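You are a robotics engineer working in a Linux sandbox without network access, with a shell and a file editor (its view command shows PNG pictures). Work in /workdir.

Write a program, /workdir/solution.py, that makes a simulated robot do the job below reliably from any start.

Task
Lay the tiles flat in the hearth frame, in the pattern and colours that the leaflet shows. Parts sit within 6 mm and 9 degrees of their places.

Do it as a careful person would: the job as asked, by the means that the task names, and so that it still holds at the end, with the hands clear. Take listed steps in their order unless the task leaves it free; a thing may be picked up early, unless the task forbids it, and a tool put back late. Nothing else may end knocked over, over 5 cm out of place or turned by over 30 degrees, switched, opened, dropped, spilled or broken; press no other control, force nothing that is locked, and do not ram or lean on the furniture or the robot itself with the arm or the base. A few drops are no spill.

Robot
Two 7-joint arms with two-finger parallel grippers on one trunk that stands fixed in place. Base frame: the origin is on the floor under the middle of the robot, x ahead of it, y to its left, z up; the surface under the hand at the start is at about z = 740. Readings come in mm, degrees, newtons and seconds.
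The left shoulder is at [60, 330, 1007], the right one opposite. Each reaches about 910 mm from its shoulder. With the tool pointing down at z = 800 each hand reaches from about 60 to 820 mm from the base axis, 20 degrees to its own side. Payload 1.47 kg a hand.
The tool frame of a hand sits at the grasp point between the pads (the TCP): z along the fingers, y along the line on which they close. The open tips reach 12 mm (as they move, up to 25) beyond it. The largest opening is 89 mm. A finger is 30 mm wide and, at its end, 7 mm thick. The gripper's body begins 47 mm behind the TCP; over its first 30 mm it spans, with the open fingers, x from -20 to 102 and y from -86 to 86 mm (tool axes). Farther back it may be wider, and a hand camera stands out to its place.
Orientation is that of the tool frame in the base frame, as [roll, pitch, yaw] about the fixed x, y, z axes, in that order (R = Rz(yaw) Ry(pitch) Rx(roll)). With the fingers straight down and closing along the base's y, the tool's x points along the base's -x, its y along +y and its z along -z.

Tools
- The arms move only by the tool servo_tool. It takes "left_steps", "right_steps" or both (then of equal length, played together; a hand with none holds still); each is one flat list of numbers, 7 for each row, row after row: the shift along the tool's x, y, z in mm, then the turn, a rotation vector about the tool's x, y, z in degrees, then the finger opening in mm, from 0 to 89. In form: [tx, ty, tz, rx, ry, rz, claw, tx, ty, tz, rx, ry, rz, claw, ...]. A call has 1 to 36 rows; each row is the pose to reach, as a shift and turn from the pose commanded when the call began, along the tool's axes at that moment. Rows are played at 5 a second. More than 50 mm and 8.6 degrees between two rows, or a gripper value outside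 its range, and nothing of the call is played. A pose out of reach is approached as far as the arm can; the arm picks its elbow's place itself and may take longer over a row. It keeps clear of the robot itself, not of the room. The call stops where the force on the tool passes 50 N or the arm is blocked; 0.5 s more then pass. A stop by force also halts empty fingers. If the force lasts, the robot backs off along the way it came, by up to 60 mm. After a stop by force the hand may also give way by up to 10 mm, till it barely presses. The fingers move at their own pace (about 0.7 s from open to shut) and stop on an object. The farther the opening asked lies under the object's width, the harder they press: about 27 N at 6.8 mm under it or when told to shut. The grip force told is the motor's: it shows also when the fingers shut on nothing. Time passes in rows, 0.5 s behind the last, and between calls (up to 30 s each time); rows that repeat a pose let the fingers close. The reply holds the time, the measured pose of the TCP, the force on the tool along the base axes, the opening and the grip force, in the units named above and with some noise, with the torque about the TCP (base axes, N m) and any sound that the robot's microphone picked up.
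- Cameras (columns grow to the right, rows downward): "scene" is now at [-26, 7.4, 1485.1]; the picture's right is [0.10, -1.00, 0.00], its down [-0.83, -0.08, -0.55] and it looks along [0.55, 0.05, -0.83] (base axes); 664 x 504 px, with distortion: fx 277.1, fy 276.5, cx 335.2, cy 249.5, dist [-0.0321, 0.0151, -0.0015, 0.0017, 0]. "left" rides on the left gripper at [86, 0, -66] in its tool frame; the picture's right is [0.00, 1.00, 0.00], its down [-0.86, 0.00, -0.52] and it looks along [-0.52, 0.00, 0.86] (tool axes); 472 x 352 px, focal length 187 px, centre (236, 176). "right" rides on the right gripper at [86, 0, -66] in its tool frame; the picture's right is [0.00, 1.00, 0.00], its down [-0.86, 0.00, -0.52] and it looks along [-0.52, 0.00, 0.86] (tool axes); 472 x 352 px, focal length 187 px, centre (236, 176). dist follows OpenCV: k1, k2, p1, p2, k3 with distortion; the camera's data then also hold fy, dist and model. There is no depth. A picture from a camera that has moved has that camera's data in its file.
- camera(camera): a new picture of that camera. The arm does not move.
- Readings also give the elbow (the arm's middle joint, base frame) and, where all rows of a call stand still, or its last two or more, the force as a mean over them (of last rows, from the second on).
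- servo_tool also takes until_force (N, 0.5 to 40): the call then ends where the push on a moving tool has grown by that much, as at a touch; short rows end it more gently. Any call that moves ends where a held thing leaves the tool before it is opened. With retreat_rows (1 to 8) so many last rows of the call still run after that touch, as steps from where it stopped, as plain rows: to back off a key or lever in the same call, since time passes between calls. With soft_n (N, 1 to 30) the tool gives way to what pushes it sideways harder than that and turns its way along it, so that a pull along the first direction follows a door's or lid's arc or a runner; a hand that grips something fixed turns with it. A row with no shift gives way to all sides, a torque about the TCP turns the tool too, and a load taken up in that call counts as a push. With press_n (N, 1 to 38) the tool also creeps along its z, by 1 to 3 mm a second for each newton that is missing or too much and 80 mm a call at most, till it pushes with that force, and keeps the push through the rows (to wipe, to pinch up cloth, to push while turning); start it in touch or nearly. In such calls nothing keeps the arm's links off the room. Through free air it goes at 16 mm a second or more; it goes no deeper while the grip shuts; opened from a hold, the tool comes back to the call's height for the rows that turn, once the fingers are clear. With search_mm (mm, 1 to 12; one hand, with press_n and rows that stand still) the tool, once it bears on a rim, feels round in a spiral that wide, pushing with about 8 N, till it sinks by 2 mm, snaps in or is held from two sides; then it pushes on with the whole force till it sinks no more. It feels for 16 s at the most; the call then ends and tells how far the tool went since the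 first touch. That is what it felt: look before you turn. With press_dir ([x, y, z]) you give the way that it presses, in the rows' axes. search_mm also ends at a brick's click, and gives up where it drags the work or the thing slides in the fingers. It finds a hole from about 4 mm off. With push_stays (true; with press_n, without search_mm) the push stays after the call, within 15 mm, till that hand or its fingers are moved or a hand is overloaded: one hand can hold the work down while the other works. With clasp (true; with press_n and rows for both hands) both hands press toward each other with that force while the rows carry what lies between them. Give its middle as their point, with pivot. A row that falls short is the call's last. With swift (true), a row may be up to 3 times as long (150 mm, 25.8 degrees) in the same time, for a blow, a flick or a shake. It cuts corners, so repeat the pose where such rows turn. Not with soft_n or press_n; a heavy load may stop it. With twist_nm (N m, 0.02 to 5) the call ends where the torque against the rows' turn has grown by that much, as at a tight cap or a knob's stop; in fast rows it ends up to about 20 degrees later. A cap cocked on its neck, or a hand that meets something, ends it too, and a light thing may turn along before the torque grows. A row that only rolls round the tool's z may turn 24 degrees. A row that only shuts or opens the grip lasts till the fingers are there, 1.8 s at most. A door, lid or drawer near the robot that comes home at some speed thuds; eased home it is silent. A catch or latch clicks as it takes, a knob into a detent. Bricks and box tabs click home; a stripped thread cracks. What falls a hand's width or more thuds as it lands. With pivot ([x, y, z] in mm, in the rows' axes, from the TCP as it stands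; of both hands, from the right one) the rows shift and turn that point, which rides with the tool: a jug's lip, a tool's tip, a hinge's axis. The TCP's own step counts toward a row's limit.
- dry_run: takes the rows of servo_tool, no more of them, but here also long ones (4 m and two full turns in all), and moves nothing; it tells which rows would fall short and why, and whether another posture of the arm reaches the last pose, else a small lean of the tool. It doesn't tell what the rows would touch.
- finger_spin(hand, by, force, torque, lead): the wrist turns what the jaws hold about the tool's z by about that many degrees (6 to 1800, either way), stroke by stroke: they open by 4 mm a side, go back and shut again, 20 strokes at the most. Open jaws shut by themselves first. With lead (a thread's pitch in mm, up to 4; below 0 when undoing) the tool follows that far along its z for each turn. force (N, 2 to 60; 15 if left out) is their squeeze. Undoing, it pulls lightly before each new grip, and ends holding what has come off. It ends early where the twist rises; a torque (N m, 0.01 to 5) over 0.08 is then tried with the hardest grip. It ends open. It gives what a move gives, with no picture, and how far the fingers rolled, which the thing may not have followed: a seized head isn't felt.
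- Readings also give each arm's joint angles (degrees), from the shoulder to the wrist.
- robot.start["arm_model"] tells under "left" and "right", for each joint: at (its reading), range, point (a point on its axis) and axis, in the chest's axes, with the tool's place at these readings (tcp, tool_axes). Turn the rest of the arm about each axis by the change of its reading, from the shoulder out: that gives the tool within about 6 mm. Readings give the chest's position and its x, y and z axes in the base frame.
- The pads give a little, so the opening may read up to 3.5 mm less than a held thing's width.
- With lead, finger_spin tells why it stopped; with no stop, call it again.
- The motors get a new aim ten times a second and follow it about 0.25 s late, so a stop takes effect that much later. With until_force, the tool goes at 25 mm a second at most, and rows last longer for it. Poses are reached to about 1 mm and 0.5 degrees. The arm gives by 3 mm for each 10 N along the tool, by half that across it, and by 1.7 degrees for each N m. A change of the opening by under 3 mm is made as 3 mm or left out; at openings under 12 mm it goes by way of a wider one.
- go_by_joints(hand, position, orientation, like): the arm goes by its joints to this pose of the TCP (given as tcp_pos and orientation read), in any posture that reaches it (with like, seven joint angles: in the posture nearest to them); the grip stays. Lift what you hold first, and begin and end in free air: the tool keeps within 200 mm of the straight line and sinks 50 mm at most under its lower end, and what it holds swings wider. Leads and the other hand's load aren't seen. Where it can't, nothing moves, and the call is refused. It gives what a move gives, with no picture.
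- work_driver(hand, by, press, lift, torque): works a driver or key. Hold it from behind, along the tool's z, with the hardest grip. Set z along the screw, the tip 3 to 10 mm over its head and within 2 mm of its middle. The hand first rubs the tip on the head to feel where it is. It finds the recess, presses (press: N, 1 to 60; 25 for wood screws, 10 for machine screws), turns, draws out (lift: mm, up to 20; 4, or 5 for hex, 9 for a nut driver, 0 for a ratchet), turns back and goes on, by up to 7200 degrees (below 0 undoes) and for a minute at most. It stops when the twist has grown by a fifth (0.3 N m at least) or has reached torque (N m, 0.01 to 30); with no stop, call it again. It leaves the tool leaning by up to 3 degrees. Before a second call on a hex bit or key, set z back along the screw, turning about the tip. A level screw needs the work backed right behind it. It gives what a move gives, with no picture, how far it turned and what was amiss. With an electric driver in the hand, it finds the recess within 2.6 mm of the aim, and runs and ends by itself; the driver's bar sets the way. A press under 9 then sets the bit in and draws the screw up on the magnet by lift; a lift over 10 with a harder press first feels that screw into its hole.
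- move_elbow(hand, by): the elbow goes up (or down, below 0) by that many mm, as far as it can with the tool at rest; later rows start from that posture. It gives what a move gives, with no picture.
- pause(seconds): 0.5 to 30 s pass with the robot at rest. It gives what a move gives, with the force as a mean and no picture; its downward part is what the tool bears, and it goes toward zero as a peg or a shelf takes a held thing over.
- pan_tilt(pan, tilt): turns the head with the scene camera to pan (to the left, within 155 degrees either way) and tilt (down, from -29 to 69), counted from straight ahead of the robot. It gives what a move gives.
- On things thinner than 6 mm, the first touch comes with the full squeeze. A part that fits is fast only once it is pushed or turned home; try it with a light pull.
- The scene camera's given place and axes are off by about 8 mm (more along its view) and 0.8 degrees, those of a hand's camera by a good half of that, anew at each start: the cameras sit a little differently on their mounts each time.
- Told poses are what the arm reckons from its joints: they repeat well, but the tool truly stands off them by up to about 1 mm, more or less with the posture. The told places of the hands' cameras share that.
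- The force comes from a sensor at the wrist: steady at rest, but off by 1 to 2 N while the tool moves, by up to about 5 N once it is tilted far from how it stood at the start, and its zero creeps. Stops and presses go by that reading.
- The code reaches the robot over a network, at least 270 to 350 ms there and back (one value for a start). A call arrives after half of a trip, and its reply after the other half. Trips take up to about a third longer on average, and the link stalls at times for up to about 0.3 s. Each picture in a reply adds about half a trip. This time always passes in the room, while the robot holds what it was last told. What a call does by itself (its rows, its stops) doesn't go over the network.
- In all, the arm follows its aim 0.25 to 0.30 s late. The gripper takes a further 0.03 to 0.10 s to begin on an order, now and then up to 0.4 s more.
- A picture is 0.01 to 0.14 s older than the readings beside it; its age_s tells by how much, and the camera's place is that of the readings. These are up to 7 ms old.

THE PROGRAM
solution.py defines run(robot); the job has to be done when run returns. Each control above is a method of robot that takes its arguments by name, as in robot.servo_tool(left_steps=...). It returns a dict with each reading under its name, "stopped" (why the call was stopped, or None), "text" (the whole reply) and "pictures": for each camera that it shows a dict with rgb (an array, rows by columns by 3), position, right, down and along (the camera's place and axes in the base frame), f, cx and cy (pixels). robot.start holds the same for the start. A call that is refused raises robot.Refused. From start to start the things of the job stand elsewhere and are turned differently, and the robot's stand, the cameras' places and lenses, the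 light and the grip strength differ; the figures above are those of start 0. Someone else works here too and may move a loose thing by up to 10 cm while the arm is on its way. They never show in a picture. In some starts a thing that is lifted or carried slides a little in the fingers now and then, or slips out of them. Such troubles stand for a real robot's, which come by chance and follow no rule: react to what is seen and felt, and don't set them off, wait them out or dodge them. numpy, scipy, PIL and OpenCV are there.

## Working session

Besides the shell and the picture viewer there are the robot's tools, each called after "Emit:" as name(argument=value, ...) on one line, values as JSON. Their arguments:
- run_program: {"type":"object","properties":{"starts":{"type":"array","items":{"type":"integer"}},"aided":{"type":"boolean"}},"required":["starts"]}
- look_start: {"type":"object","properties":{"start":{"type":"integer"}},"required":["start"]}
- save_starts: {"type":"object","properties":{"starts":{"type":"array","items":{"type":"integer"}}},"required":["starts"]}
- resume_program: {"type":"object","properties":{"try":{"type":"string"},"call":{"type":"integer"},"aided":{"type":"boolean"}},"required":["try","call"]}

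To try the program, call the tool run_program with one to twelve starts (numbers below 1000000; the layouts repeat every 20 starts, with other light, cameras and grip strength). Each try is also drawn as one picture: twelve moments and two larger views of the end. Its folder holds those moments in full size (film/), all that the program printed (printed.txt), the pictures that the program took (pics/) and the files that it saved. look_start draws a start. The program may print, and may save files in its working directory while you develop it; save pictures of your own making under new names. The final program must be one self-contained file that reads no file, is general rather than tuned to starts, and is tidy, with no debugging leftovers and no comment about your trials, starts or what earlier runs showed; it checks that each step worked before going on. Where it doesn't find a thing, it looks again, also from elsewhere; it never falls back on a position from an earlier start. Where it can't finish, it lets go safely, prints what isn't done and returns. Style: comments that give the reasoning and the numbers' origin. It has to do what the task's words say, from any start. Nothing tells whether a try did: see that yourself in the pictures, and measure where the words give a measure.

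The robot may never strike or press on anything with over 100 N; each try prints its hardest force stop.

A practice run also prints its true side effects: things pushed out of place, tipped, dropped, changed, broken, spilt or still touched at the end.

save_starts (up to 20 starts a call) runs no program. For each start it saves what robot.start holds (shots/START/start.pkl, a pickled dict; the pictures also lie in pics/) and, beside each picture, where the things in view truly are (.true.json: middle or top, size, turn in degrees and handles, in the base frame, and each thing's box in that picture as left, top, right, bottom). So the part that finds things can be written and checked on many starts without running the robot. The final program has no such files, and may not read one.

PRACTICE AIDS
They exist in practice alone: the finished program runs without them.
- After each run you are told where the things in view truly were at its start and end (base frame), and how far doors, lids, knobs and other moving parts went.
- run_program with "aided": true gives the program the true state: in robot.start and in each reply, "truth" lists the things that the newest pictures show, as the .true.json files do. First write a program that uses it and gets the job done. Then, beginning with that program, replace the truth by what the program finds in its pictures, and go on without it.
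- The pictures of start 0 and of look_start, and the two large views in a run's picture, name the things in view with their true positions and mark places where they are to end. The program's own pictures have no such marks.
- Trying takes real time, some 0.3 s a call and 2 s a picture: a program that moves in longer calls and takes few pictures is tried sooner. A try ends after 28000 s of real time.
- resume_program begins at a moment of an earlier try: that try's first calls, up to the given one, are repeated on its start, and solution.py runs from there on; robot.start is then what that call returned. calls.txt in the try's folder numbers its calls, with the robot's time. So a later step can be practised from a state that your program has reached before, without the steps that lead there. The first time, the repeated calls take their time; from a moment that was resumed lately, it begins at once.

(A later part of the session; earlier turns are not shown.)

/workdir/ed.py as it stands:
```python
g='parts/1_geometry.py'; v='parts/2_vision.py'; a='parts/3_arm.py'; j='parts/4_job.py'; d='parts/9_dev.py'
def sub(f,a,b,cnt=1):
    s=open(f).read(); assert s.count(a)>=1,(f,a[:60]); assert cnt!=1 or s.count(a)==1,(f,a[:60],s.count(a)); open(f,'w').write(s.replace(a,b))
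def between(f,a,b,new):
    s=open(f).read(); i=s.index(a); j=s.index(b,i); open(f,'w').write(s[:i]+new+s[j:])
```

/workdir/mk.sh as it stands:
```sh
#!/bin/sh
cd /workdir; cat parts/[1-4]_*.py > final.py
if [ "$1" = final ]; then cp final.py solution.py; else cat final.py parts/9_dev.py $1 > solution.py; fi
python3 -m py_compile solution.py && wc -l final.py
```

```bash
cd /workdir && sed -n 1,400p parts/4_job.py
```

```text
# --------------------------------------------------------------------------------------- job

# A way to take a tile. It is true if it holds a level tile squarely by its top, fit for laying.
Grasp = namedtuple('Grasp', 'cost arm p yaw tilt width opening depth true')
LIKELY, SURE = .55, .75    # certainties: below the first it is no tile, above the second it is


class Job:
    def __init__(self, robot):
        self.robot = robot
        self.arms = [Arm(robot, 'left'), Arm(robot, 'right')]
        self.arm = self.frame = self.board = None    # arm: the one at work; the other is parked
        self.tiles, self.slots = [], []
        self.hold = None      # the held tile's pose in the tool frame
        self.stale = True     # the scene has to be surveyed
        self.setbacks = 0     # mishaps since a tile was last laid
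        self.nudges = {}      # how often the tile of each slot was corrected

    def use(self, arm):
        if arm is not self.arm:
            if self.arm:
                self.arm.park()
            self.arm = arm
        return arm

    # ------------------------------------------------------------------------ getting ready

    def get_ready(self):
        for arm in self.arms:
            arm.park()
        for pan, tilt in ((None, None), (0, 55), (25, 55), (-25, 55)):
            if pan is not None:
                self.robot.pan_tilt(pan=pan, tilt=tilt)
            picture = self.robot.camera(camera='scene')['pictures']['scene']
            self.frame = find_empty_frame(View(picture), (500, 0), 340)
            if self.frame:
                break
        else:
            raise Mishap('the frame is nowhere to be seen')
        votes = centre_votes(View(picture, floor_colour(View(picture), self.frame)))

        # The nearer arm comes last, as it will do most of the work.
        far, near = sorted(self.arms, key=lambda arm: -apart(arm.shoulder, self.frame.p))
        for arm in (far, near):
            self.calibrate(self.use(arm), first=arm is far)

        for sideways in (0, -90, 90):    # only if the head camera left doubt
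            if votes.max() >= 8 + 3 * votes.min():
                break
            eye = at_height(self.frame.p + [60, sideways, 0], 1020)
            votes = centre_votes(near.look(eye, 180))
        if votes.max() < 8 + 3 * votes.min():
            raise Mishap("the centre's colour can't be read off the leaflet")
        self.slots = pattern(('blue', 'green')[votes.argmax()])
        print(f'The leaflet shows a {SHAPES[self.slots[-1].colour].name}.')

    def calibrate(self, arm, first):
        """Zeroes a hand's height on the frame's floor and fits its camera's mount. The second
        hand's places are then shifted to agree with the first's."""
        for attempt in range(4):
            yaw = arm.azimuth(self.frame.p) - 90 * arm.sign
            eye = at_height(self.frame.p + 15 * attempt * heading(yaw + 90) + 20 * heading(yaw), 1020)
            view = arm.look(eye, yaw, lean=22)
            frame = find_empty_frame(view, self.frame.p, 120)
            if not frame:
                continue
            arm.white = arm.white * floor_colour(view, frame)

            spot = arm.in_reach(at_height(frame.p, FLOOR + tip(0)))
            arm.travel(spot + 22 * UP, yaw, gap=0, hold=3)
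            if not arm.feel(spot - 15 * UP, force=2):
                continue
            arm.shift_origin((arm.p - spot) * UP)
            arm.move(spot + 45 * UP)

            # A wrong mount moves the rim's picture with the wrist's turn; a wrong frame doesn't.
            views = []
            for twist, back, aside, z in ((-90, 30, 0, 980), (-140, 35, 45, 915), (-85, 45, -50, 905),
                                          (-30, 20, 40, 940), (30, 45, -45, 905), (85, 30, 50, 930),
                                          (140, 35, -35, 915)):
                yaw = arm.azimuth(frame.p) + twist * arm.sign
                eye = frame.p + back * heading(yaw) + aside * heading(yaw + 90)
                views.append(arm.look(at_height(eye, z), yaw, lean=15 * (z > 920)))
            mount, frame, misses = fit_mount(views, frame)
            if all((abs(miss) < 1).sum() >= max(8, .6 * len(miss)) for miss in misses):
                arm.mount = mount
                if first or apart(frame.p, self.frame.p) > 5:
                    self.frame = frame
                arm.shift_origin(frame.p - self.frame.p)
                return
        raise Mishap(f"the {arm.side} hand's camera can't be calibrated on the frame")

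    # ------------------------------------------------------------------- knowing what is where

    def level(self, points, margin=8):
        """The height of the frame, board or table under points; the board is taken as wider
        by margin, as its edge is known only roughly."""
        ring = self.frame.ring(points)
        return np.select([ring < INNER, ring < OUTER, self.board.beyond(points) < margin],
                         [FLOOR, RIM, BOARD], TABLE)

    def others(self, tile):
        return [other for other in self.tiles if other is not tile]

    def ground(self, near, tiles):
        """Points on all that is around a place."""
        steps = np.arange(-80, 81, 2)
        points = lattice(steps, steps).reshape(-1, 3) + at_height(near, 0)
        points[:, 2] = self.level(points)
        return np.vstack([points] + [tile.skin() for tile in tiles if apart(tile.p, near) < 130])

    def clearance(self, tile, shifts, tiles):
        """The play that a level tile has to all that stands beside it, for each shift."""
        points = np.vstack([self.frame.walls(), self.ground(tile.p, tiles)])
        points = points[points[:, 2] > tile.p[2] - THICK / 2 + 3]
        points = points[tile.shape.outside(tile.to_local(points)) < 12 + abs(shifts).max() * 1.5]
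        return np.array([tile.shape.outside(tile.to_local(points - shift)).min(initial=12)
                         for shift in shifts])

    def on_floor(self, tile):
        return tile.flat and self.frame.ring(tile.p) < INNER

    def on_frame(self, tile):
        return self.frame.ring(tile.skin()).min() < OUTER - 3

    def seats(self):
        """The tiles that lie in a slot of theirs, if perhaps not yet well enough."""
        return {slot: tile for slot in self.slots for tile in self.tiles
                if tile.colour == slot.colour and self.on_floor(tile)
                and np.all(np.less(self.frame.error(tile, slot.aim, slot.yaw), (9, 15)))}

    def track_frame(self, views, spread, without=None):
        """Follows the frame, which is light enough to be shifted, and the tiles in it."""
        laid = [tile for tile in self.others(without) if self.on_floor(tile)]
        hiding = [tile for tile in self.tiles if tile not in laid]
        frame, fit = fit_hearth(views, self.frame, laid, spread, hiding)
        if fit < .45:
            raise Mishap('the frame is not where it was')
        for tile in self.others(self.arm.holding):
            if self.on_frame(tile):
                tile.p = frame.to_base(self.frame.to_local(tile.p))
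                tile.R = frame.R @ self.frame.R.T @ tile.R
        self.frame = frame

    def locate(self, match, near, spread, others):
        """The tile that best explains the views near a place: flat if that does about as well
        as any other pose."""
        rough, fine = match.scorers(near)
        inside = self.frame.ring(near) < INNER

        def sunk(p, R):
            corners = match.shape.corners @ R.swapaxes(1, 2) + p[:, None]
            return (self.level(corners, -8) - corners[..., 2]).max(1)

        def supported(score):    # a tile neither sinks in nor floats by more than one under it
            def lessened(p, R):
                depth = sunk(p, R)
                return score(p, R) - .02 * (np.clip(depth - 2.5, 0, 8) + np.maximum(-depth - THICK - 3, 0))
            return lessened

        def freely(places, turns):
            best = Body(*climb(supported(rough), places, turns, [3] * 3, [8] * 3, 9)[:2])
            return climb(supported(fine), best.p, best.R, [2.5] * 3, [6] * 3, 6)

        count = 400
        p = at_height(near, (FLOOR if inside else BOARD) + THICK / 2)
        p = p + RANDOM.uniform(-spread, spread, (count, 3)) * [1, 1, 0]
        R = turn(RANDOM.uniform(0, 360, (count, 1)) * UP)
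        flat = Body(*climb(rough, p, R, [3, 3, 0], [0, 0, 8], 9)[:2])
        flat = Body(*climb(fine, flat.p, flat.R, [2, 2, 0], [0, 0, 4], 9)[:2])

        # Other poses: that one raised and tilted, any that leans, and any that stands on edge.
        raised = RANDOM.uniform([-6, -6, -14], [6, 6, 22], (count, 3))
        tilted = turn(RANDOM.normal(0, 12, (count, 3)) * [1, 1, .3]) @ flat.R
        leaning = turn(RANDOM.normal(0, 25, (count, 3)) * [1, 1, 0]) @ R
        seeds = [(flat.p, flat.R), freely(np.vstack([flat.p + raised, p + raised]), np.vstack([tilted, leaning]))]
        if match.overlap(Tile(match.colour, flat.p, flat.R)) < .8:
            for normal in match.shape.normals:
                standing = R @ turn([90, 0, 0]) @ turn((-90 - bearing(normal)) * UP)
                seeds.append(freely(p + UP * sunk(p, standing)[:, None], standing))
        places, turns, *_ = zip(*seeds)
        *pose, free_score = climb(supported(fine), places, turns, [2.5] * 3, [6] * 3, 13)
        free = Tile(match.colour, *pose)

        # A tile on top of another is as high as one in the frame.
        levels = np.array([FLOOR] if inside else [TABLE, BOARD, FLOOR]) + THICK / 2
        z = levels[abs(levels - free.p[2]).argmin()]
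        upright = turn(free.yaw * UP) if free.R[2, 2] > 0 else turn((free.yaw + 180) * UP)
        *pose, flat_score = climb(fine, [at_height(flat.p, z), at_height(free.p, z)], [flat.R, upright],
                                  [1, 1, 0], [0, 0, 2], 7)
        flat = Tile(match.colour, *pose, flat=True)
        alike = np.linalg.norm(free.tilt) < 6 and abs(free.p[2] - z) < 4
        possible = z < BOARD or self.clearance(flat, np.zeros((1, 3)), others)[0] > -2.5
        return flat if possible and (alike or flat_score > free_score - .1) else free

    def survey(self):
        """Looks the whole board over from above and finds every tile."""
        arm = self.use(min(self.arms, key=lambda arm: apart(arm.shoulder, self.frame.p)))
        views = []
        for step in range(7):
            # With the camera's side toward the other arm, the picture spans the board's depth.
            eye = self.frame.p + [(0, 50, -50)[step % 3], (250 - 80 * step) * arm.sign, 0]
            eye += RANDOM.uniform(-25, 25, 3) * min(self.setbacks, 1)
            views.append(arm.look(at_height(eye, 1010), -90 * arm.sign, lean=18))
        for spread in (120, 8):
            self.track_frame(views, spread)
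        self.board = self.arms[0].board = self.arms[1].board = Board(views, self.frame)
        self.find_tiles(views)
        self.stale = False

    def find_tiles(self, views):
        """Keeps the tiles that lie as they did, and searches for the rest: first for sure ones
        anywhere, then for likely ones on the board."""
        known, self.tiles = self.tiles, []
        for tile in (tile for tile in known if tile.flat):
            match = Match(tile.colour, views, self.frame, [other for other in known if other is not tile])
            if match.certainty(tile) > SURE or self.on_floor(tile) and match.overlap(tile) > .75:
                tile.checked = tile.checked and not self.on_frame(tile)
                self.tiles.append(tile)
        grid = self.board.grid
        for (least, margin), (colour, count) in product(((SURE, 70), (LIKELY, 20)), COUNT.items()):
            unsearched = ramp(self.board.beyond(grid), margin, 0)
            for _ in range(count + 4):
                if sum(tile.colour == colour for tile in self.tiles) == count:
                    break
                match = Match(colour, views, self.frame, self.tiles)
                heat = match.heat(grid) * unsearched
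                if heat.max() < .12:
                    break
                near = at_height(grid[np.unravel_index(heat.argmax(), heat.shape)], FLOOR)
                tile = self.locate(match, near, max(8, match.shape.radius / 2), self.tiles)
                if match.certainty(tile) > least:
                    self.tiles.append(tile)
                unsearched *= np.minimum(apart(grid, near), apart(grid, tile.p)) > 16

    def measure(self, tile, views, spread):
        """Finds a known tile anew in the views. Returns it as found, and the certainty."""
        match = Match(tile.colour, views, self.frame, self.others(tile))
        found = self.locate(match, tile.p, spread, self.others(tile))
        return found, match.certainty(found)

    def update(self, tile, found, certainty):
        if certainty < LIKELY:
            self.tiles.remove(tile)
            raise Mishap(f'the {tile.shape.name} is not where it was')
        tile.p, tile.R, tile.flat, tile.checked = found.p, found.R, found.flat, True

    def inspect(self, tile, yaw):
        """Measures a tile from close by: in two views, or in four if those leave doubt."""
        z, views = max(890, tile.top + 115), []
        for pair in (((22, 0), (86, 0)), ((35, 55), (35, -55))):
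            for back, sideways in pair:
                eye = tile.p + back * heading(yaw) + sideways * heading(yaw + 90)
                views.append(self.arm.look(at_height(eye, z), yaw))
            if self.on_frame(tile):
                self.track_frame(views, 8, without=tile)
            found, certainty = self.measure(tile, views, 14)
            if found.flat and certainty > SURE and apart(views[0].eye, views[1].eye) > 35:
                break
        self.update(tile, found, certainty)

    # ------------------------------------------------------------------------------ planning

    def stances(self, tile, arm):
        """The hand's yaws and tilts for a tile, with how far its sides then are off square."""
        closings = [tile.R[:, 1]] + [tile.R[:, 0]] * (tile.shape.period < 360) + [tile.R[:, 2]] * int(tile.on_edge)
        # Past the board's edge the hand may have to lean back from what stands there.
        pitches = (0, 20, 40) if self.board.beyond(tile.p) > -10 else (0,)
        upright = turn(arm.lean_for(at_height(tile.p, tile.top + 35))) @ UP
        for closing, sense, pitch in product(closings, (1, -1), pitches):
            skew = closing @ upright
            axes = [upright] * int(abs(skew) < .65) + [upright - skew * closing] * int(.1 < abs(skew) < .65)
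            for axis in axes:
                tilt = tilt_of(turn(pitch * sense * closing) @ axis / np.linalg.norm(axis))
                level = turn(-tilt) @ closing * sense
                if np.linalg.norm(tilt) < 45:
                    yield bearing(level) + 90, tilt, np.degrees(np.arcsin(abs(level[2])))

    def grasps(self, tile, arms):
        """All ways to take a tile with the finger tips clear of what is around it."""
        skin, ground = tile.skin(), self.ground(tile.p, self.others(tile))
        found = []
        for arm, (yaw, tilt, skew) in ((arm, stance) for arm in arms for stance in self.stances(tile, arm)):
            tool, lean = Body(tile.p, tool_axes(yaw, tilt)), np.linalg.norm(tilt)
            own, around = tool.to_local(skin), tool.to_local(ground)
            squarely = tile.flat and lean < .1 and abs(np.ptp(own[:, 1]) - tile.shape.width) < 1
            for shift, play in product((0, -8, 8, -16, 16), (20, 12, 6)):
                held = own[abs(own[:, 0] - shift) < 14]    # a finger is 30 mm wide
                if not len(held):
                    continue
                low, high = held[:, 1].min(), held[:, 1].max()
                middle, width = (low + high) / 2, high - low
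                opening = min(width + play, 89)
                # The tool's z points down: first is where the pads begin to bear on both sides.
                sides = [held[abs(held[:, 1] - side) < 2] for side in (low, high)]
                first = max(side[:, 2].min() for side in sides)
                across = abs(around[:, 1] - middle)
                under = (abs(around[:, 0] - shift) < 17) & (across > width / 2 - 1) & (across < opening / 2 + 10)
                depth = around[under, 2].min(initial=99) - 1.2 - first
                true = bool(squarely and shift == 0 and depth >= LEAST_DEPTH)
                depth = min(depth, GRIP_DEPTH if true else 10 + lean / 8)
                p = tool.to_base([shift, middle, first + depth - tip(width)])
                if depth < 2.5 or width > 85 or arm.spare_reach(p, tilt) < -2:
                    continue
                # A rough grasp should bear near the tile's middle, lest it swing.
                off_middle = max(abs(side[side[:, 2] < first + depth, 0].mean()) for side in sides)
                cost = 15 * max(0, GRIP_DEPTH - depth) + (0 if true else 100 + 2 * off_middle + lean + 3 * skew)
                # The pose of a tile that isn't flat is known less well, so that wants more play.
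                cost += 6 * max(0, 12 - (opening - width)) + 2 * abs(play - (12 if tile.flat else 20))
                cost += self.awkwardness(arm, p, yaw, tilt, opening)
                found.append(Grasp(cost, arm, p, yaw, tilt, width, opening, depth, true))
        return found

    def awkwardness(self, arm, p, yaw, tilt=LEVEL, opening=50):
        """A cost for a wrist near its end, and for a hand that hangs as low as the tiles or
        stands out over the board's edge."""
        body = Body(p, tool_axes(yaw, tilt)).to_base(hand_outline(opening)[:-4])
        room = min(self.board.headroom(body).min(), body[:, 2].min() - RIM - THICK)
        twist = abs(arm.twist(p, yaw))
        return (15 * max(0, -room) + .3 * max(0, self.board.beyond(body).max())
                + max(0, twist - 140) + 15 * max(0, twist - arm.ROLL_LIMIT + 3))

    def plans(self, tile, slots, arms):
        """Ways to move a tile, best first, as (cost, grasp, slot, yaw of the hand there). With
        no slot, the tile is to be set aside on the board and taken anew from there."""
        plans = []
        for grasp in self.grasps(tile, arms):
            arm = grasp.arm
            cost = grasp.cost + 40 * (arm is not self.arm)
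            # After mishaps chance decides among the near equals, so none is tried for ever.
            cost += RANDOM.uniform(0, 30 * max(0, self.setbacks - 1))
            plans.append((cost + 250, grasp, None, grasp.yaw))
            for slot in slots if grasp.true else []:
                p = at_height(self.frame.to_base(slot.aim), TRAVEL - 25)
                for extra in range(0, 360, tile.shape.period):
                    yaw = grasp.yaw + self.frame.yaw + slot.yaw + extra - tile.yaw
                    twist = arm.twist(p, yaw)
                    if arm.spare_reach(p) > 3 and abs(twist) < arm.ROLL_LIMIT - 5:
                        swing = abs(twist - arm.twist(grasp.p, grasp.yaw))
                        # With its camera toward the frame's middle the hand sees most of it.
                        inward = heading(yaw) @ (self.frame.p - at_height(p, FLOOR))
                        plans.append((cost + .15 * swing + .1 * apart(p, grasp.p) - .3 * inward
                                      + max(0, abs(twist) - 140), grasp, slot, yaw))
        return sorted(plans, key=lambda plan: plan[0])

    def ideal(self, slot):
        """A tile just where it is aimed at."""
        return Tile(slot.colour, self.frame.to_base(slot.aim) + UP * THICK / 2,
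                    turn((self.frame.yaw + slot.yaw) * UP), flat=True)

    def crowds(self, tile, slot, unlaid):
        """Whether a tile is so far off its slot that it takes the play of a later one."""
        def gap(one, other):
            return other.shape.outside(other.to_local(one.skin())).min()

        return any(gap(tile, later) < min(1, gap(self.ideal(slot), later) - 1.8)
                   for later in map(self.ideal, unlaid))

    def way_in(self, slot, tiles):
        """Where a tile goes down with the most play near its slot, and where it then is to
        end, in the frame's axes; None if there is no room."""
        ideal = self.ideal(slot)
        shifts = lattice(*[np.arange(-6, 6.1, .5)] * 2).reshape(-1, 3) @ self.frame.R.T
        play, length = self.clearance(ideal, shifts, tiles), np.linalg.norm(shifts, axis=1)
        if play.max() < -.5:    # up to there the chamfers nudge the neighbours aside
            return None
        entry = shifts[play > min(play.max(), 4) - .4].mean(0)
        end = shifts[(np.minimum(play, .4) - .1 * length).argmax()]
        return self.frame.to_local([ideal.p + entry, ideal.p + end])

    def free_spot(self, tile, arm):
        """An open place on the board that this hand reaches, and the one nearer the frame too."""
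        spots = self.board.grid[::3, ::3].reshape(-1, 3) + UP * (BOARD + 40)
        spots = spots[self.board.beyond(spots) < -tile.shape.radius - 15]
        room = np.min([self.frame.ring(spots) - OUTER]
                      + [apart(spots, other.p) - other.shape.radius for other in self.others(tile)], 0)
        layer = min(self.arms, key=lambda arm: apart(arm.shoulder, self.frame.p))
        lacking = [max(0, 25 - arm.spare_reach(spot)) * 3 + max(0, 25 - layer.spare_reach(spot))
                   for spot in spots]
        cost = (8 * np.maximum(0, tile.shape.radius + 25 - room) + 3 * np.array(lacking)
                + .15 * apart(spots, tile.p) + np.maximum(0, self.board.beyond(spots) + 70))
        return at_height(spots[cost.argmin()], BOARD)

    # -------------------------------------------------------------------------------- acting

    def carry_height(self, tile):
        """The TCP's height that takes the held tile over everything else by 10 mm."""
        highest = max([RIM + 7] + [other.top for other in self.others(tile)])
        return highest + 10 + self.arm.p[2] - min(tile.corners[:, 2].min(), self.arm.p[2] - 25)

    def take(self, tile, grasp):
        """Grips a tile and tells whether the hold is true."""
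        arm, axis = self.arm, tool_axes(grasp.yaw, grasp.tilt)[:, 2]
        above = grasp.p - axis * (max(tile.top + 6 + tip(grasp.width) - grasp.p[2], 10) / -axis[2])
        arm.travel(above + 12 * UP, grasp.yaw, grasp.tilt, gap=grasp.opening)
        arm.settle(above, grasp.yaw, grasp.tilt)
        if arm.move(grasp.p, grasp.yaw, grasp.tilt, step=3, hold=2, until_force=4):
            if (grasp.p - arm.p) @ axis > grasp.depth - 2.5:
                raise Mishap(f'a finger came down on something by the {tile.shape.name}')
            arm.move(arm.p - axis * (1 + tip(grasp.width) - tip(grasp.opening)))
```

```bash
cd /workdir && sed -n 400,700p parts/4_job.py; cat parts/9_dev.py; cat tr.sh sm.sh
```

```text
            arm.move(arm.p - axis * (1 + tip(grasp.width) - tip(grasp.opening)))
        arm.set_fingers(0)
        if arm.gap < 8 or abs(arm.gap - grasp.width) > 12:
            raise Mishap(f'the fingers missed the {tile.shape.name}')
        arm.holding, tile.checked = tile, False
        self.hold = Body(arm.to_local(tile.p), arm.R.T @ tile.R)
        return grasp.true and abs(arm.gap - grasp.width) < 2.5 and abs(arm.p[2] - grasp.p[2]) < 2

    def carried(self):
        """The held tile, moved to where the hand has it."""
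        arm, tile = self.arm, self.arm.holding
        tile.p, tile.R, tile.flat = arm.to_base(self.hold.p), arm.R @ self.hold.R, False
        return tile

    def check_hold(self, view):
        """Measures how the tile sits in the fingers."""
        arm, tile = self.arm, self.carried()
        match = Match(tile.colour, [view], self.frame, self.others(tile))
        fine = match.scorers(tile.p)[1]

        def likely(p, R):    # mostly it sits within a mm or two; if it has slid, then downward
            shift = (p - tile.p) @ arm.R
            costs = shift ** 2 * [.002, .015, .015]
            costs[:, 2] = np.where(shift[:, 2] > 0, np.minimum(costs[:, 2], .03), costs[:, 2])
            pitch = np.degrees(R[:, :, 2] @ arm.R[:, 0] - tile.R[:, 2] @ arm.R[:, 0])
            return fine(p, R) - costs.sum(1) - .002 * pitch ** 2

        slides = lattice(np.arange(-12, 12.1, .75), np.arange(0, 8.1, 1)).reshape(-1, 3) @ arm.R.T[[0, 2, 1]]
        p, R, _ = climb(likely, tile.p + slides, np.tile(tile.R, (len(slides), 1, 1)),
                        [1.5, 1, 1], [0, 4, 0], 11, arm.R)
        seen = Tile(tile.colour, p, R)
        # Seen at a slant, gloss can bleach half of the tile's top.
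        if match.certainty(seen) < LIKELY / 2 or match.sharpness(p[None], R[None])[0] < .75 \
                or np.linalg.norm(seen.tilt) > 8:
            raise Mishap(f'the {tile.shape.name} sits askew in the fingers')
        return arm.to_local(p)

    def lay(self, tile, grasp, slot, yaw):
        """Takes the held tile to its slot, lowers it and lets go."""
        arm, others = self.arm, self.others(tile)
        height, before = self.carry_height(tile), self.frame
        # The pads have squared the tile and centred it between them.
        self.hold = Body(self.hold.p * [1, 0, 1], tool_axes(grasp.yaw).T @ tile.R)
        held, dodge, way = self.hold.p, np.zeros(3), self.way_in(slot, others)

        def tcp(place, z):
            return at_height(place + dodge - tool_axes(yaw) @ held, z)

        arm.travel(tcp(self.frame.to_base(way[0]), height), yaw, height=height, step=30, hold=2)
        for _ in range(4):
            # Tile and frame are measured in one picture, so the arm's own error drops out.
            view = arm.snap()
            held = self.check_hold(view)
            self.track_frame([view], 8)
            yaw, before = yaw + self.frame.yaw - before.yaw, self.frame
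            entry, end = self.frame.to_base(way)

            # It is let go just over the floor, or higher where a finger would meet a neighbour.
            around = Body(at_height(end, 0), tool_axes(yaw)).to_local(self.ground(end, others))
            across = abs(around[:, 1]) - grasp.width / 2
            under = (abs(around[:, 0]) < 20) & (across > -2) & (across < 17)
            low = max(FLOOR + THICK / 2 + held[2] + .8,
                      -around[under, 2].min() + 1.2 + tip(grasp.width))

            arm.settle(tcp(entry, height - 5), yaw)
            # Coming down on the rim or on a neighbour ends some 3 mm too high, or more.
            if not arm.feel(tcp(entry, low)) or arm.p[2] < low + 1.5:
                break
            arm.move(at_height(arm.p, height), hold=2)
            dodge = 2 * heading(RANDOM.uniform(0, 360))
        else:
            raise Mishap(f'the {tile.shape.name} does not go into its place')
        arm.move(tcp(end, max(low, arm.p[2])), yaw, LEVEL, step=2, hold=2)
        self.carried()
        self.let_go(grasp.width + 8)
        tile.p, tile.R, tile.flat = end, self.ideal(slot).R, True

    def let_go(self, opening):
        arm = self.arm
        arm.holding = None
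        arm.set_fingers(opening)
        arm.move(arm.p - 30 * arm.R[:, 2])

    def set_aside(self):
        """Puts the held tile down on an open part of the board, so that it ends flat."""
        arm, tile = self.arm, self.carried()
        spot, height = self.free_spot(tile, arm), self.carry_height(tile)
        # The hand tilts to level the tile, as far as its body stays clear, and turns its camera
        # toward the board's inside.
        levelling = LEVEL if tile.on_edge else arm.tilt - tile.tilt
        hanging = np.vstack([self.hold.to_base(tile.shape.corners), hand_outline(arm.gap)[-4:]])
        options = []
        for yaw, share in product(range(0, 360, 15), (1, .7, .4, 0)):
            tilt = share * turn((yaw - arm.roll) * UP) @ levelling
            R = tool_axes(yaw, tilt)
            p = at_height(spot - R @ self.hold.p, BOARD - (hanging @ R[2]).min())
            swing = abs(arm.twist(spot, yaw) - arm.twist(arm.p, arm.roll))
            options.append((self.awkwardness(arm, p, yaw, tilt) + .1 * swing - 5 * np.linalg.norm(tilt)
                            + 5 * max(0, 15 - arm.spare_reach(p, tilt)), p, yaw, tilt))
        _, p, yaw, tilt = min(options, key=lambda option: option[0])
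        arm.travel(p + 12 * UP, yaw, tilt, height=max(height, p[2] + 40), step=25, hold=2)
        arm.feel(p - 15 * UP)
        self.carried()
        if tile.on_edge:    # one finger sweeps through its top, across its faces, to tip it over
            arm.holding = None
            arm.set_fingers(89)
            arm.move(at_height(tile.p, BOARD + tile.shape.width - 7 + tip(89)))
            way = tile.R[:, 2] * np.sign(tile.R[:, 2] @ arm.R[:, 1])
            arm.move(arm.p + 62 * heading(bearing(way)), step=6, until_force=10)
            self.stale = True
        self.let_go(arm.gap + 16)
        tile.p, tile.R, tile.flat = at_height(tile.p, BOARD + THICK / 2), turn(tile.yaw * UP), True

    def slide(self, tile, goal, swing):
        """Shifts and turns a tile where it lies: in the fingers, if there is room for them."""
        arm = self.arm
        grasps = [grasp for grasp in self.grasps(tile, [arm]) if grasp.true]
        if not grasps:
            return self.drag(tile, goal, swing)
        grasp = min(grasps, key=lambda grasp: grasp.cost + .3 * abs(wrap(grasp.yaw - arm.roll)))
        self.take(tile, grasp)
        arm.settle(at_height(goal, arm.p[2] + .8), grasp.yaw + swing, step=2)
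        self.carried().flat = True
        self.let_go(grasp.width + 8)

    def drag(self, tile, goal, swing=0):
        """Slides a tile that can't be gripped, with the finger tips pressed on its top. They
        hold on it only a little better than it does on the floor, so it takes a firm press."""
        arm, triangle = self.arm, tile.shape.period == 360
        # Two tips apart can turn a tile too, but a triangle has room for the shut ones only.
        gap, spot = (0, tile.to_base([0, -5, 0])) if triangle else (16, tile.p)
        spot = at_height(spot, tile.top + tip(gap))
        yaw = min((tile.yaw, tile.yaw + 180), key=lambda yaw: self.awkwardness(arm, spot, yaw))
        tilt = arm.lean_for(spot)
        arm.travel(spot + 6 * UP, yaw, tilt, gap=gap, hold=3)
        tile.checked = False
        if not arm.feel(spot - 16 * UP, force=2):
            raise Mishap(f'the {tile.shape.name} is not where it was')
        way = at_height(goal - tile.p, 0)
        way *= 1 + 1 / max(np.linalg.norm(way), 2)    # the arm gives by about 1 mm
        press = 8 if triangle else 15
        arm.move(arm.p, hold=3, press_n=press)
        arm.move(arm.p + way, yaw + swing, step=2, hold=2, press_n=press)
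        arm.move(arm.p + 30 * UP)
        tile.p = tile.p + way / 2

    def handle(self, tile, slots):
        """Lays a tile in one of the slots, or brings it a step nearer to that."""
        plans = self.plans(tile, slots, self.arms)
        if plans:
            arm, yaw = self.use(plans[0][1].arm), plans[0][1].yaw
        else:
            arm = self.use(min(self.arms, key=lambda arm: apart(arm.shoulder, tile.p)))
            yaw = min(range(0, 360, 30), key=lambda yaw: self.awkwardness(arm, tile.p, yaw))
        self.inspect(tile, yaw)
        if tile in self.seats().values():
            return
        slots = [slot for slot in slots if self.way_in(slot, self.others(tile)) is not None]
        plans = self.plans(tile, slots, self.arms)
        if plans and not (plans := [plan for plan in plans if plan[1].arm is arm and plan[0] < plans[0][0] + 100]):
            return    # seen from close by, it is the other hand's turn
        if not plans:
            shifts = lattice(*[np.arange(-15, 16, 3)] * 2).reshape(-1, 3)
            room = self.clearance(tile, shifts, self.others(tile)) - .1 * np.linalg.norm(shifts, axis=1)
            self.drag(tile, tile.p + shifts[(room + RANDOM.uniform(0, 1, len(room))).argmax()])
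            self.setbacks += 1
            return
        _, grasp, slot, yaw = min(plans, key=lambda plan: plan[0] + .3 * abs(wrap(plan[1].yaw - yaw)))
        if self.take(tile, grasp) and slot:
            self.lay(tile, grasp, slot, yaw)
            self.inspect(tile, yaw)
            if tile in self.seats().values():
                self.setbacks = 0
        else:
            self.set_aside()

    def review(self, tiles):
        """Measures the frame and these tiles in it from close by, from four sides."""
        arm = self.use(min(self.arms, key=lambda arm: apart(arm.shoulder, self.frame.p)))
        views = [arm.look(at_height(self.frame.to_base([x * 45, y * 45, 0]), 925), -90 * arm.sign, lean=22)
                 for x, y in ((1, 1), (-1, 1), (-1, -1), (1, -1))]
        self.track_frame(views, 15)
        for tile in tiles:
            self.update(tile, *self.measure(tile, views, 6))

    def faults(self):
        """The slots whose tile is missing or is not safely within 6 mm and 9 degrees."""
        seats = self.seats()
        return [slot for slot in self.slots if slot not in seats
                or np.any(np.greater(self.frame.error(seats[slot], slot.place, slot.yaw), (4.5, 6.5)))]

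    def next_step(self):
        """Does the most urgent thing. Returns False when nothing is left to do."""
        seats = self.seats()
        unlaid = [slot for slot in self.slots if slot not in seats]
        due = [slot for slot in unlaid if slot.colour == unlaid[0].colour]

        strays = [tile for tile in self.tiles if tile not in seats.values() and self.on_frame(tile)]
        if strays:
            tile = max(strays, key=lambda tile: tile.top)
            self.handle(tile, [slot for slot in due if slot.colour == tile.colour])
            return True

        unchecked = [tile for tile in seats.values() if not tile.checked]
        if unchecked:
            self.review(unchecked)
            return True

        faults = self.faults()
        for slot, tile in seats.items():
            if self.nudges.get(slot, 0) < (5 if slot in faults else 2 * self.crowds(tile, slot, unlaid)):
                self.nudges[slot] = self.nudges.get(slot, 0) + 1
                self.use(max(self.arms, key=lambda arm: min(arm.spare_reach(tile.p), 20) + (arm is self.arm)))
                ideal = self.ideal(slot)
                self.slide(tile, ideal.p, wrap(ideal.yaw - tile.yaw, tile.shape.period))
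                self.inspect(tile, self.arm.roll)
                return True

        if not due:
            return False
        loose = [tile for tile in self.tiles if tile.colour == due[0].colour and tile not in seats.values()]
        if not loose:
            raise Mishap(f'no loose {SHAPES[due[0].colour].name} is in sight')
        due = [slot for slot in due if self.way_in(slot, self.tiles) is not None]
        if not due:
            self.nudges.clear()
            raise Mishap('the laid tiles leave no room for the next')

        def rank(tile):    # those that can reach the fewest slots first, before these are gone
            plans = self.plans(tile, due, self.arms)
            choice = len({plan[2] for plan in plans if plan[2]})
            return (plans[0][0] if plans else 2000) + 80 * (choice or len(due))

        self.handle(min(loose, key=rank), due)
        return True

    def recover(self):
        """Frees the hand, setting down what it holds, and parks it."""
        arm = self.arm
        with suppress(Mishap):
            if arm.holding:
                self.set_aside()
        with suppress(Mishap):
            if arm.holding:
                arm.feel(at_height(arm.p, TABLE + 15))
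        arm.holding = None
        with suppress(Mishap):
            arm.set_fingers(arm.gap + 10)
        with suppress(Mishap):
            arm.park()

    def work(self):
        # 13 tiles take 13 steps; the rest is for slips and for tiles that are moved.
        confirmed = False
        for _ in range(120):
            try:
                if self.arm.contorted:
                    self.arm.park()
                if self.stale:
                    self.survey()
                if self.next_step():
                    confirmed = False
                elif confirmed:
                    return
                else:
                    self.review(list(self.seats().values()))
                    confirmed = True
            except Mishap as mishap:
                print(f'Setback: {mishap}.')
                self.stale, confirmed = True, False
                self.setbacks += 1
                if self.setbacks > 12:
                    return
                self.recover()


def run(robot):
    job = Job(robot)
    try:
        job.get_ready()
        job.work()
    except (Mishap, robot.Refused) as trouble:
        print(f'Stopping: {trouble}.')
    if job.arm:
        with suppress(robot.Refused):
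            job.recover()
    faults = [SHAPES[slot.colour].name for slot in job.faults()]
    if not job.slots:
        print('Not done: no tile is laid.')
    elif faults:
        print(f'Not done: missing or out of place: {", ".join(faults)}.')
    else:
        print('All 13 tiles lie in their places.')


# ---- development wrapper (not part of the final program)
import pickle as _pk, time as _tm, copy as _cp, traceback as _tb
np.set_printoptions(suppress=True)
_REC=[]; _TXT=open('trace.txt','w'); _ST={'n':0,'truth':[],'t':0}
def _say(*a):
    _TXT.write(f"[{_ST['n']} t{_ST['t']:.0f}] "+' '.join(str(x) for x in a)+'\n'); _TXT.flush()
class _Proxy:
    def __init__(s,r): s.r=r; s.start=r.start; s.Refused=r.Refused
    def __getattr__(s,name):
        f=getattr(s.r,name)
        def call(**kw):
            _ST['n']+=1; r=f(**kw); _ST['t']=r.get('time',_ST['t'])
            if 'left_tcp_pos' in r: _ST['last']=r
            if name=='camera':
                for p in r['pictures'].values(): p['n']=_ST['n']; p['truth']=r.get('truth')
                _ST['truth']=r.get('truth') or []
            if r.get('stopped') and 'as much' not in r['stopped']: _say('STOP',r['stopped'][:150])
            return r
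        return call
def _v(v): return dict(pic={k:x for k,x in v.picture.items() if k!='rgb'},eye=v.eye,axes=v.axes,gap=v.gap,white=v.white_,offset=v.offset)
def _t(t): return (t.colour,t.p.copy(),t.R.copy(),t.flat)
def _s(t): return f"{t.colour} {t.p.round(1)} yaw {t.yaw:.1f} tilt {np.linalg.norm(t.tilt):.0f} {'flat' if t.flat else 'ODD'}"
_N={'black':'square','red':'oblong','cream':'triangle','blue':'centre','green':'spare'}
def _true(t,views):
    T=[u for v in views[::-1] for u in (v.picture.get('truth') or []) if u['name']==_N[t.colour]+' tile']
    if not T: return ''
    def c(u): return np.array(u['centre'])+[0,0,.5]+(13.7*heading(u['yaw']+45) if t.colour=='cream' else 0)
    u=min(T,key=lambda u:apart(c(u),t.p)); y=u['yaw']-(45 if t.colour=='cream' else 0)
    return f"| err {(t.p-c(u)).round(1)} {wrap(t.yaw-y,t.shape.period):.1f} truetilt {u['tilt']}"
_i=View.__init__
def _init(s,picture,white=(1,1,1),*a,**k): s.white_=np.array(white); _i(s,picture,white,*a,**k)
View.__init__=_init
def _wrap(cls,name,after=None,before=None):
    f=getattr(cls,name) if cls else globals()[name]
    def g(*a,**k):
        t0=_tm.process_time(); b=before(*a,**k) if before else None
        r=f(*a,**k)
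        if after: after(r,b,_tm.process_time()-t0,*a,**k)
        return r
    setattr(cls,name,g) if cls else globals().__setitem__(name,g)
_CL=[]
_wrap(None,'climb',lambda r,b,dt,*a,**k:_CL.append(r))
def _loc(r,b,dt,s,match,near,spread,others):
    fr,fl=_CL[-2:]; fr_=Tile(match.colour,*fr[:2])
    _say('  locate',len(match.views),_s(r),f'ov {match.overlap(r):.2f}',f'cert {match.certainty(r):.2f} flat {fl[2]:.2f} free +{fr[2]-fl[2]:.2f} (tilt {np.linalg.norm(fr_.tilt):.0f} dz {fr[0][2]-fl[0][2]:.1f})',_true(r,match.views),f'{dt:.1f}s')
    _REC.append(dict(kind='locate',n=_ST['n'],colour=match.colour,views=[_v(v) for v in match.views],near=near.copy(),spread=spread,others=[_t(t) for t in others],frame=(s.frame.p,s.frame.yaw),board=s.board,out=_t(r)))
_wrap(Job,'locate',_loc)
def _fh(r,b,dt,views,frame,laid,spread,hiding=()):
    _say('  hearth',len(views),spread,'moved',(r[0].p-frame.p)[:2].round(1),f'{r[0].yaw-frame.yaw:.1f} fit {r[1]:.2f} {dt:.1f}s')
    _REC.append(dict(kind='hearth',n=_ST['n'],views=[_v(v) for v in views],frame=(frame.p,frame.yaw),laid=b[0],spread=spread,hiding=b[1]))
_wrap(None,'fit_hearth',_fh,lambda views,frame,laid,spread,hiding=():([_t(t) for t in laid],[_t(t) for t in hiding]))
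_wrap(None,'fit_mount',lambda r,b,dt,views,frame,*a,**k:_say('  rim',r[1].p[:2].round(1),f'{r[1].yaw:.2f}',r[0].round(2),[(int((abs(m)<1).sum()),len(m)) for m in r[2]],f'{dt:.1f}s'))
_wrap(None,'find_empty_frame',lambda r,b,dt,*a:_say('empty frame',r and (r.p.round(1),round(r.yaw,1)),f'{dt:.1f}s',[round(c[2],2) for c in _CL[-6:]]))
_wrap(None,'centre_votes',lambda r,b,dt,*a:_say('votes',r))
_wrap(Job,'calibrate',lambda r,b,dt,s,arm,first:_say('calibrated',arm.side,arm.offset.round(1),arm.white.round(2)))
def _hb(s,view):
    t=s.carried(); _REC.append(dict(kind='hold',n=_ST['n'],views=[_v(view)],tile=_t(t),others=[_t(o) for o in s.others(t)],frame=(s.frame.p,s.frame.yaw),arm=(s.arm.p,s.arm.R))); return t.p.copy()
def _ha(r,b,dt,s,view):
    t=s.arm.holding; p,R,sc=_CL[-1]; seen=Tile(t.colour,p,R)
    _say('  hold',((p-b)@s.arm.R).round(1),f'pitch {np.linalg.norm(seen.tilt):.1f} score {sc:.2f} cert',np.round(Match(t.colour,[view],s.frame,s.others(t)).certainty(seen),2),'gap',s.arm.gap,_true(seen,[view]))
_wrap(Job,'check_hold',_ha,_hb)
_wrap(Job,'survey',lambda r,b,dt,s:_say('survey done',len(s.tiles),f'{dt:.0f}s'),lambda s:_say('SURVEY'))
_wrap(Job,'handle',None,lambda s,t,slots:_say('HANDLE',_s(t),len(slots),'J',np.round(s.arm.joints).astype(int)))
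_wrap(Arm,'park',None,lambda s:_say('PARK',s.side,np.round(s.joints).astype(int)))
_wrap(Job,'review',None,lambda s,t:_say('REVIEW',len(t)))
_wrap(Job,'take',lambda r,b,dt,s,t,g:_say('  taken',r,'gap',s.arm.gap,'off',(s.arm.p-g.p).round(1)),lambda s,t,g:_say('  take',g.arm.side,f'cost {g.cost:.0f}',g.p.round(1),f'yaw {g.yaw:.0f} twist {g.arm.twist(g.p,g.yaw):.0f}',g.tilt.round(0)[:2],f'w {g.width:.1f} open {g.opening:.0f} depth {g.depth:.1f}',g.true))
_wrap(Job,'lay',None,lambda s,t,g,slot,yaw:_say('  lay',np.round(slot.aim[:2],1),f'yaw {yaw:.0f}'))
_wrap(Job,'inspect',lambda r,b,dt,s,t,yaw:[_say('  SEAT',sl.colour,(s.frame.to_local(t.p)-sl.aim)[:2].round(1),np.round(s.frame.error(t,sl.aim,sl.yaw),1)) for sl,u in s.seats().items() if u is t])
_wrap(Job,'set_aside',None,lambda s:_say('  ASIDE'))
_wrap(Job,'slide',None,lambda s,t,goal,swing=0:_say('SLIDE',_s(t),(goal-t.p)[:2].round(1),round(swing,1)))
_wrap(Job,'drag',None,lambda s,t,goal,swing=0:_say('DRAG',_s(t),(goal-t.p)[:2].round(1),round(swing,1)))
def _ft(s): r=_ST['last']; return np.r_[r[s.side+'_wrist_force'],r[s.side+'_ft_torque']]
_wrap(Arm,'feel',lambda r,b,dt,s,p,force=3:_say('  feel',r,(s.p-p).round(1),*(['F',(_ft(s)-b)[:3].round(1),'T',(_ft(s)-b)[3:].round(3)] if r else [])),lambda s,p,force=3:_ft(s))
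_print=print
def print(*a): _say('PRINT',*a); _print(*a)
_run=run
def run(robot):
    try: _run(_Proxy(robot))
    except Exception: _say(_tb.format_exc()); raise
    finally:
        B={}
        for r in _REC:
            if 'board' in r: r['board']=B.setdefault(id(r['board']),(r['board'].grid[0,0],np.float16(r['board'].distance)))
        _pk.dump(_REC,open('rec.pkl','wb')); _say('cpu',round(_tm.process_time()))
#!/bin/sh
# tr.sh run from to : compact trace
awk -v a=$2 -v b=$3 '{n=substr($1,2)+0} n>=a && n<=b' runs/$1/trace.txt | sed -e 's/ t[0-9]*\]/]/; s/  */ /g; s/\[ /[/g; s/ \]/]/g; s/ [0-9.]*s$//; s/truetilt /tt/; s/ tilt 0 flat/ F/' | cut -c1-${4:-175}
#!/bin/sh
# sm.sh run : events only
grep -E "PRINT|STOP|SLIDE|DRAG|ASIDE|PARK|cpu|Traceback" runs/$1/trace.txt | sed -e 's/ t[0-9]*\]/]/; s/  */ /g; s/\[ /[/g; s/ \]/]/g; s/; the commanded.*//' | cut -c1-${2:-130}
```

```bash
cd /workdir && python3 - <<'E'
from ed import *
sub(j,"[.002, .015, .015]","[.01, .015, .01]")
sub(j,"np.minimum(costs[:, 2], .03)","np.minimum(costs[:, 2], .05)")
E
rm -rf parts_v4; cp -r parts parts_v4; ./mk.sh
```

```text
1539 final.py
```

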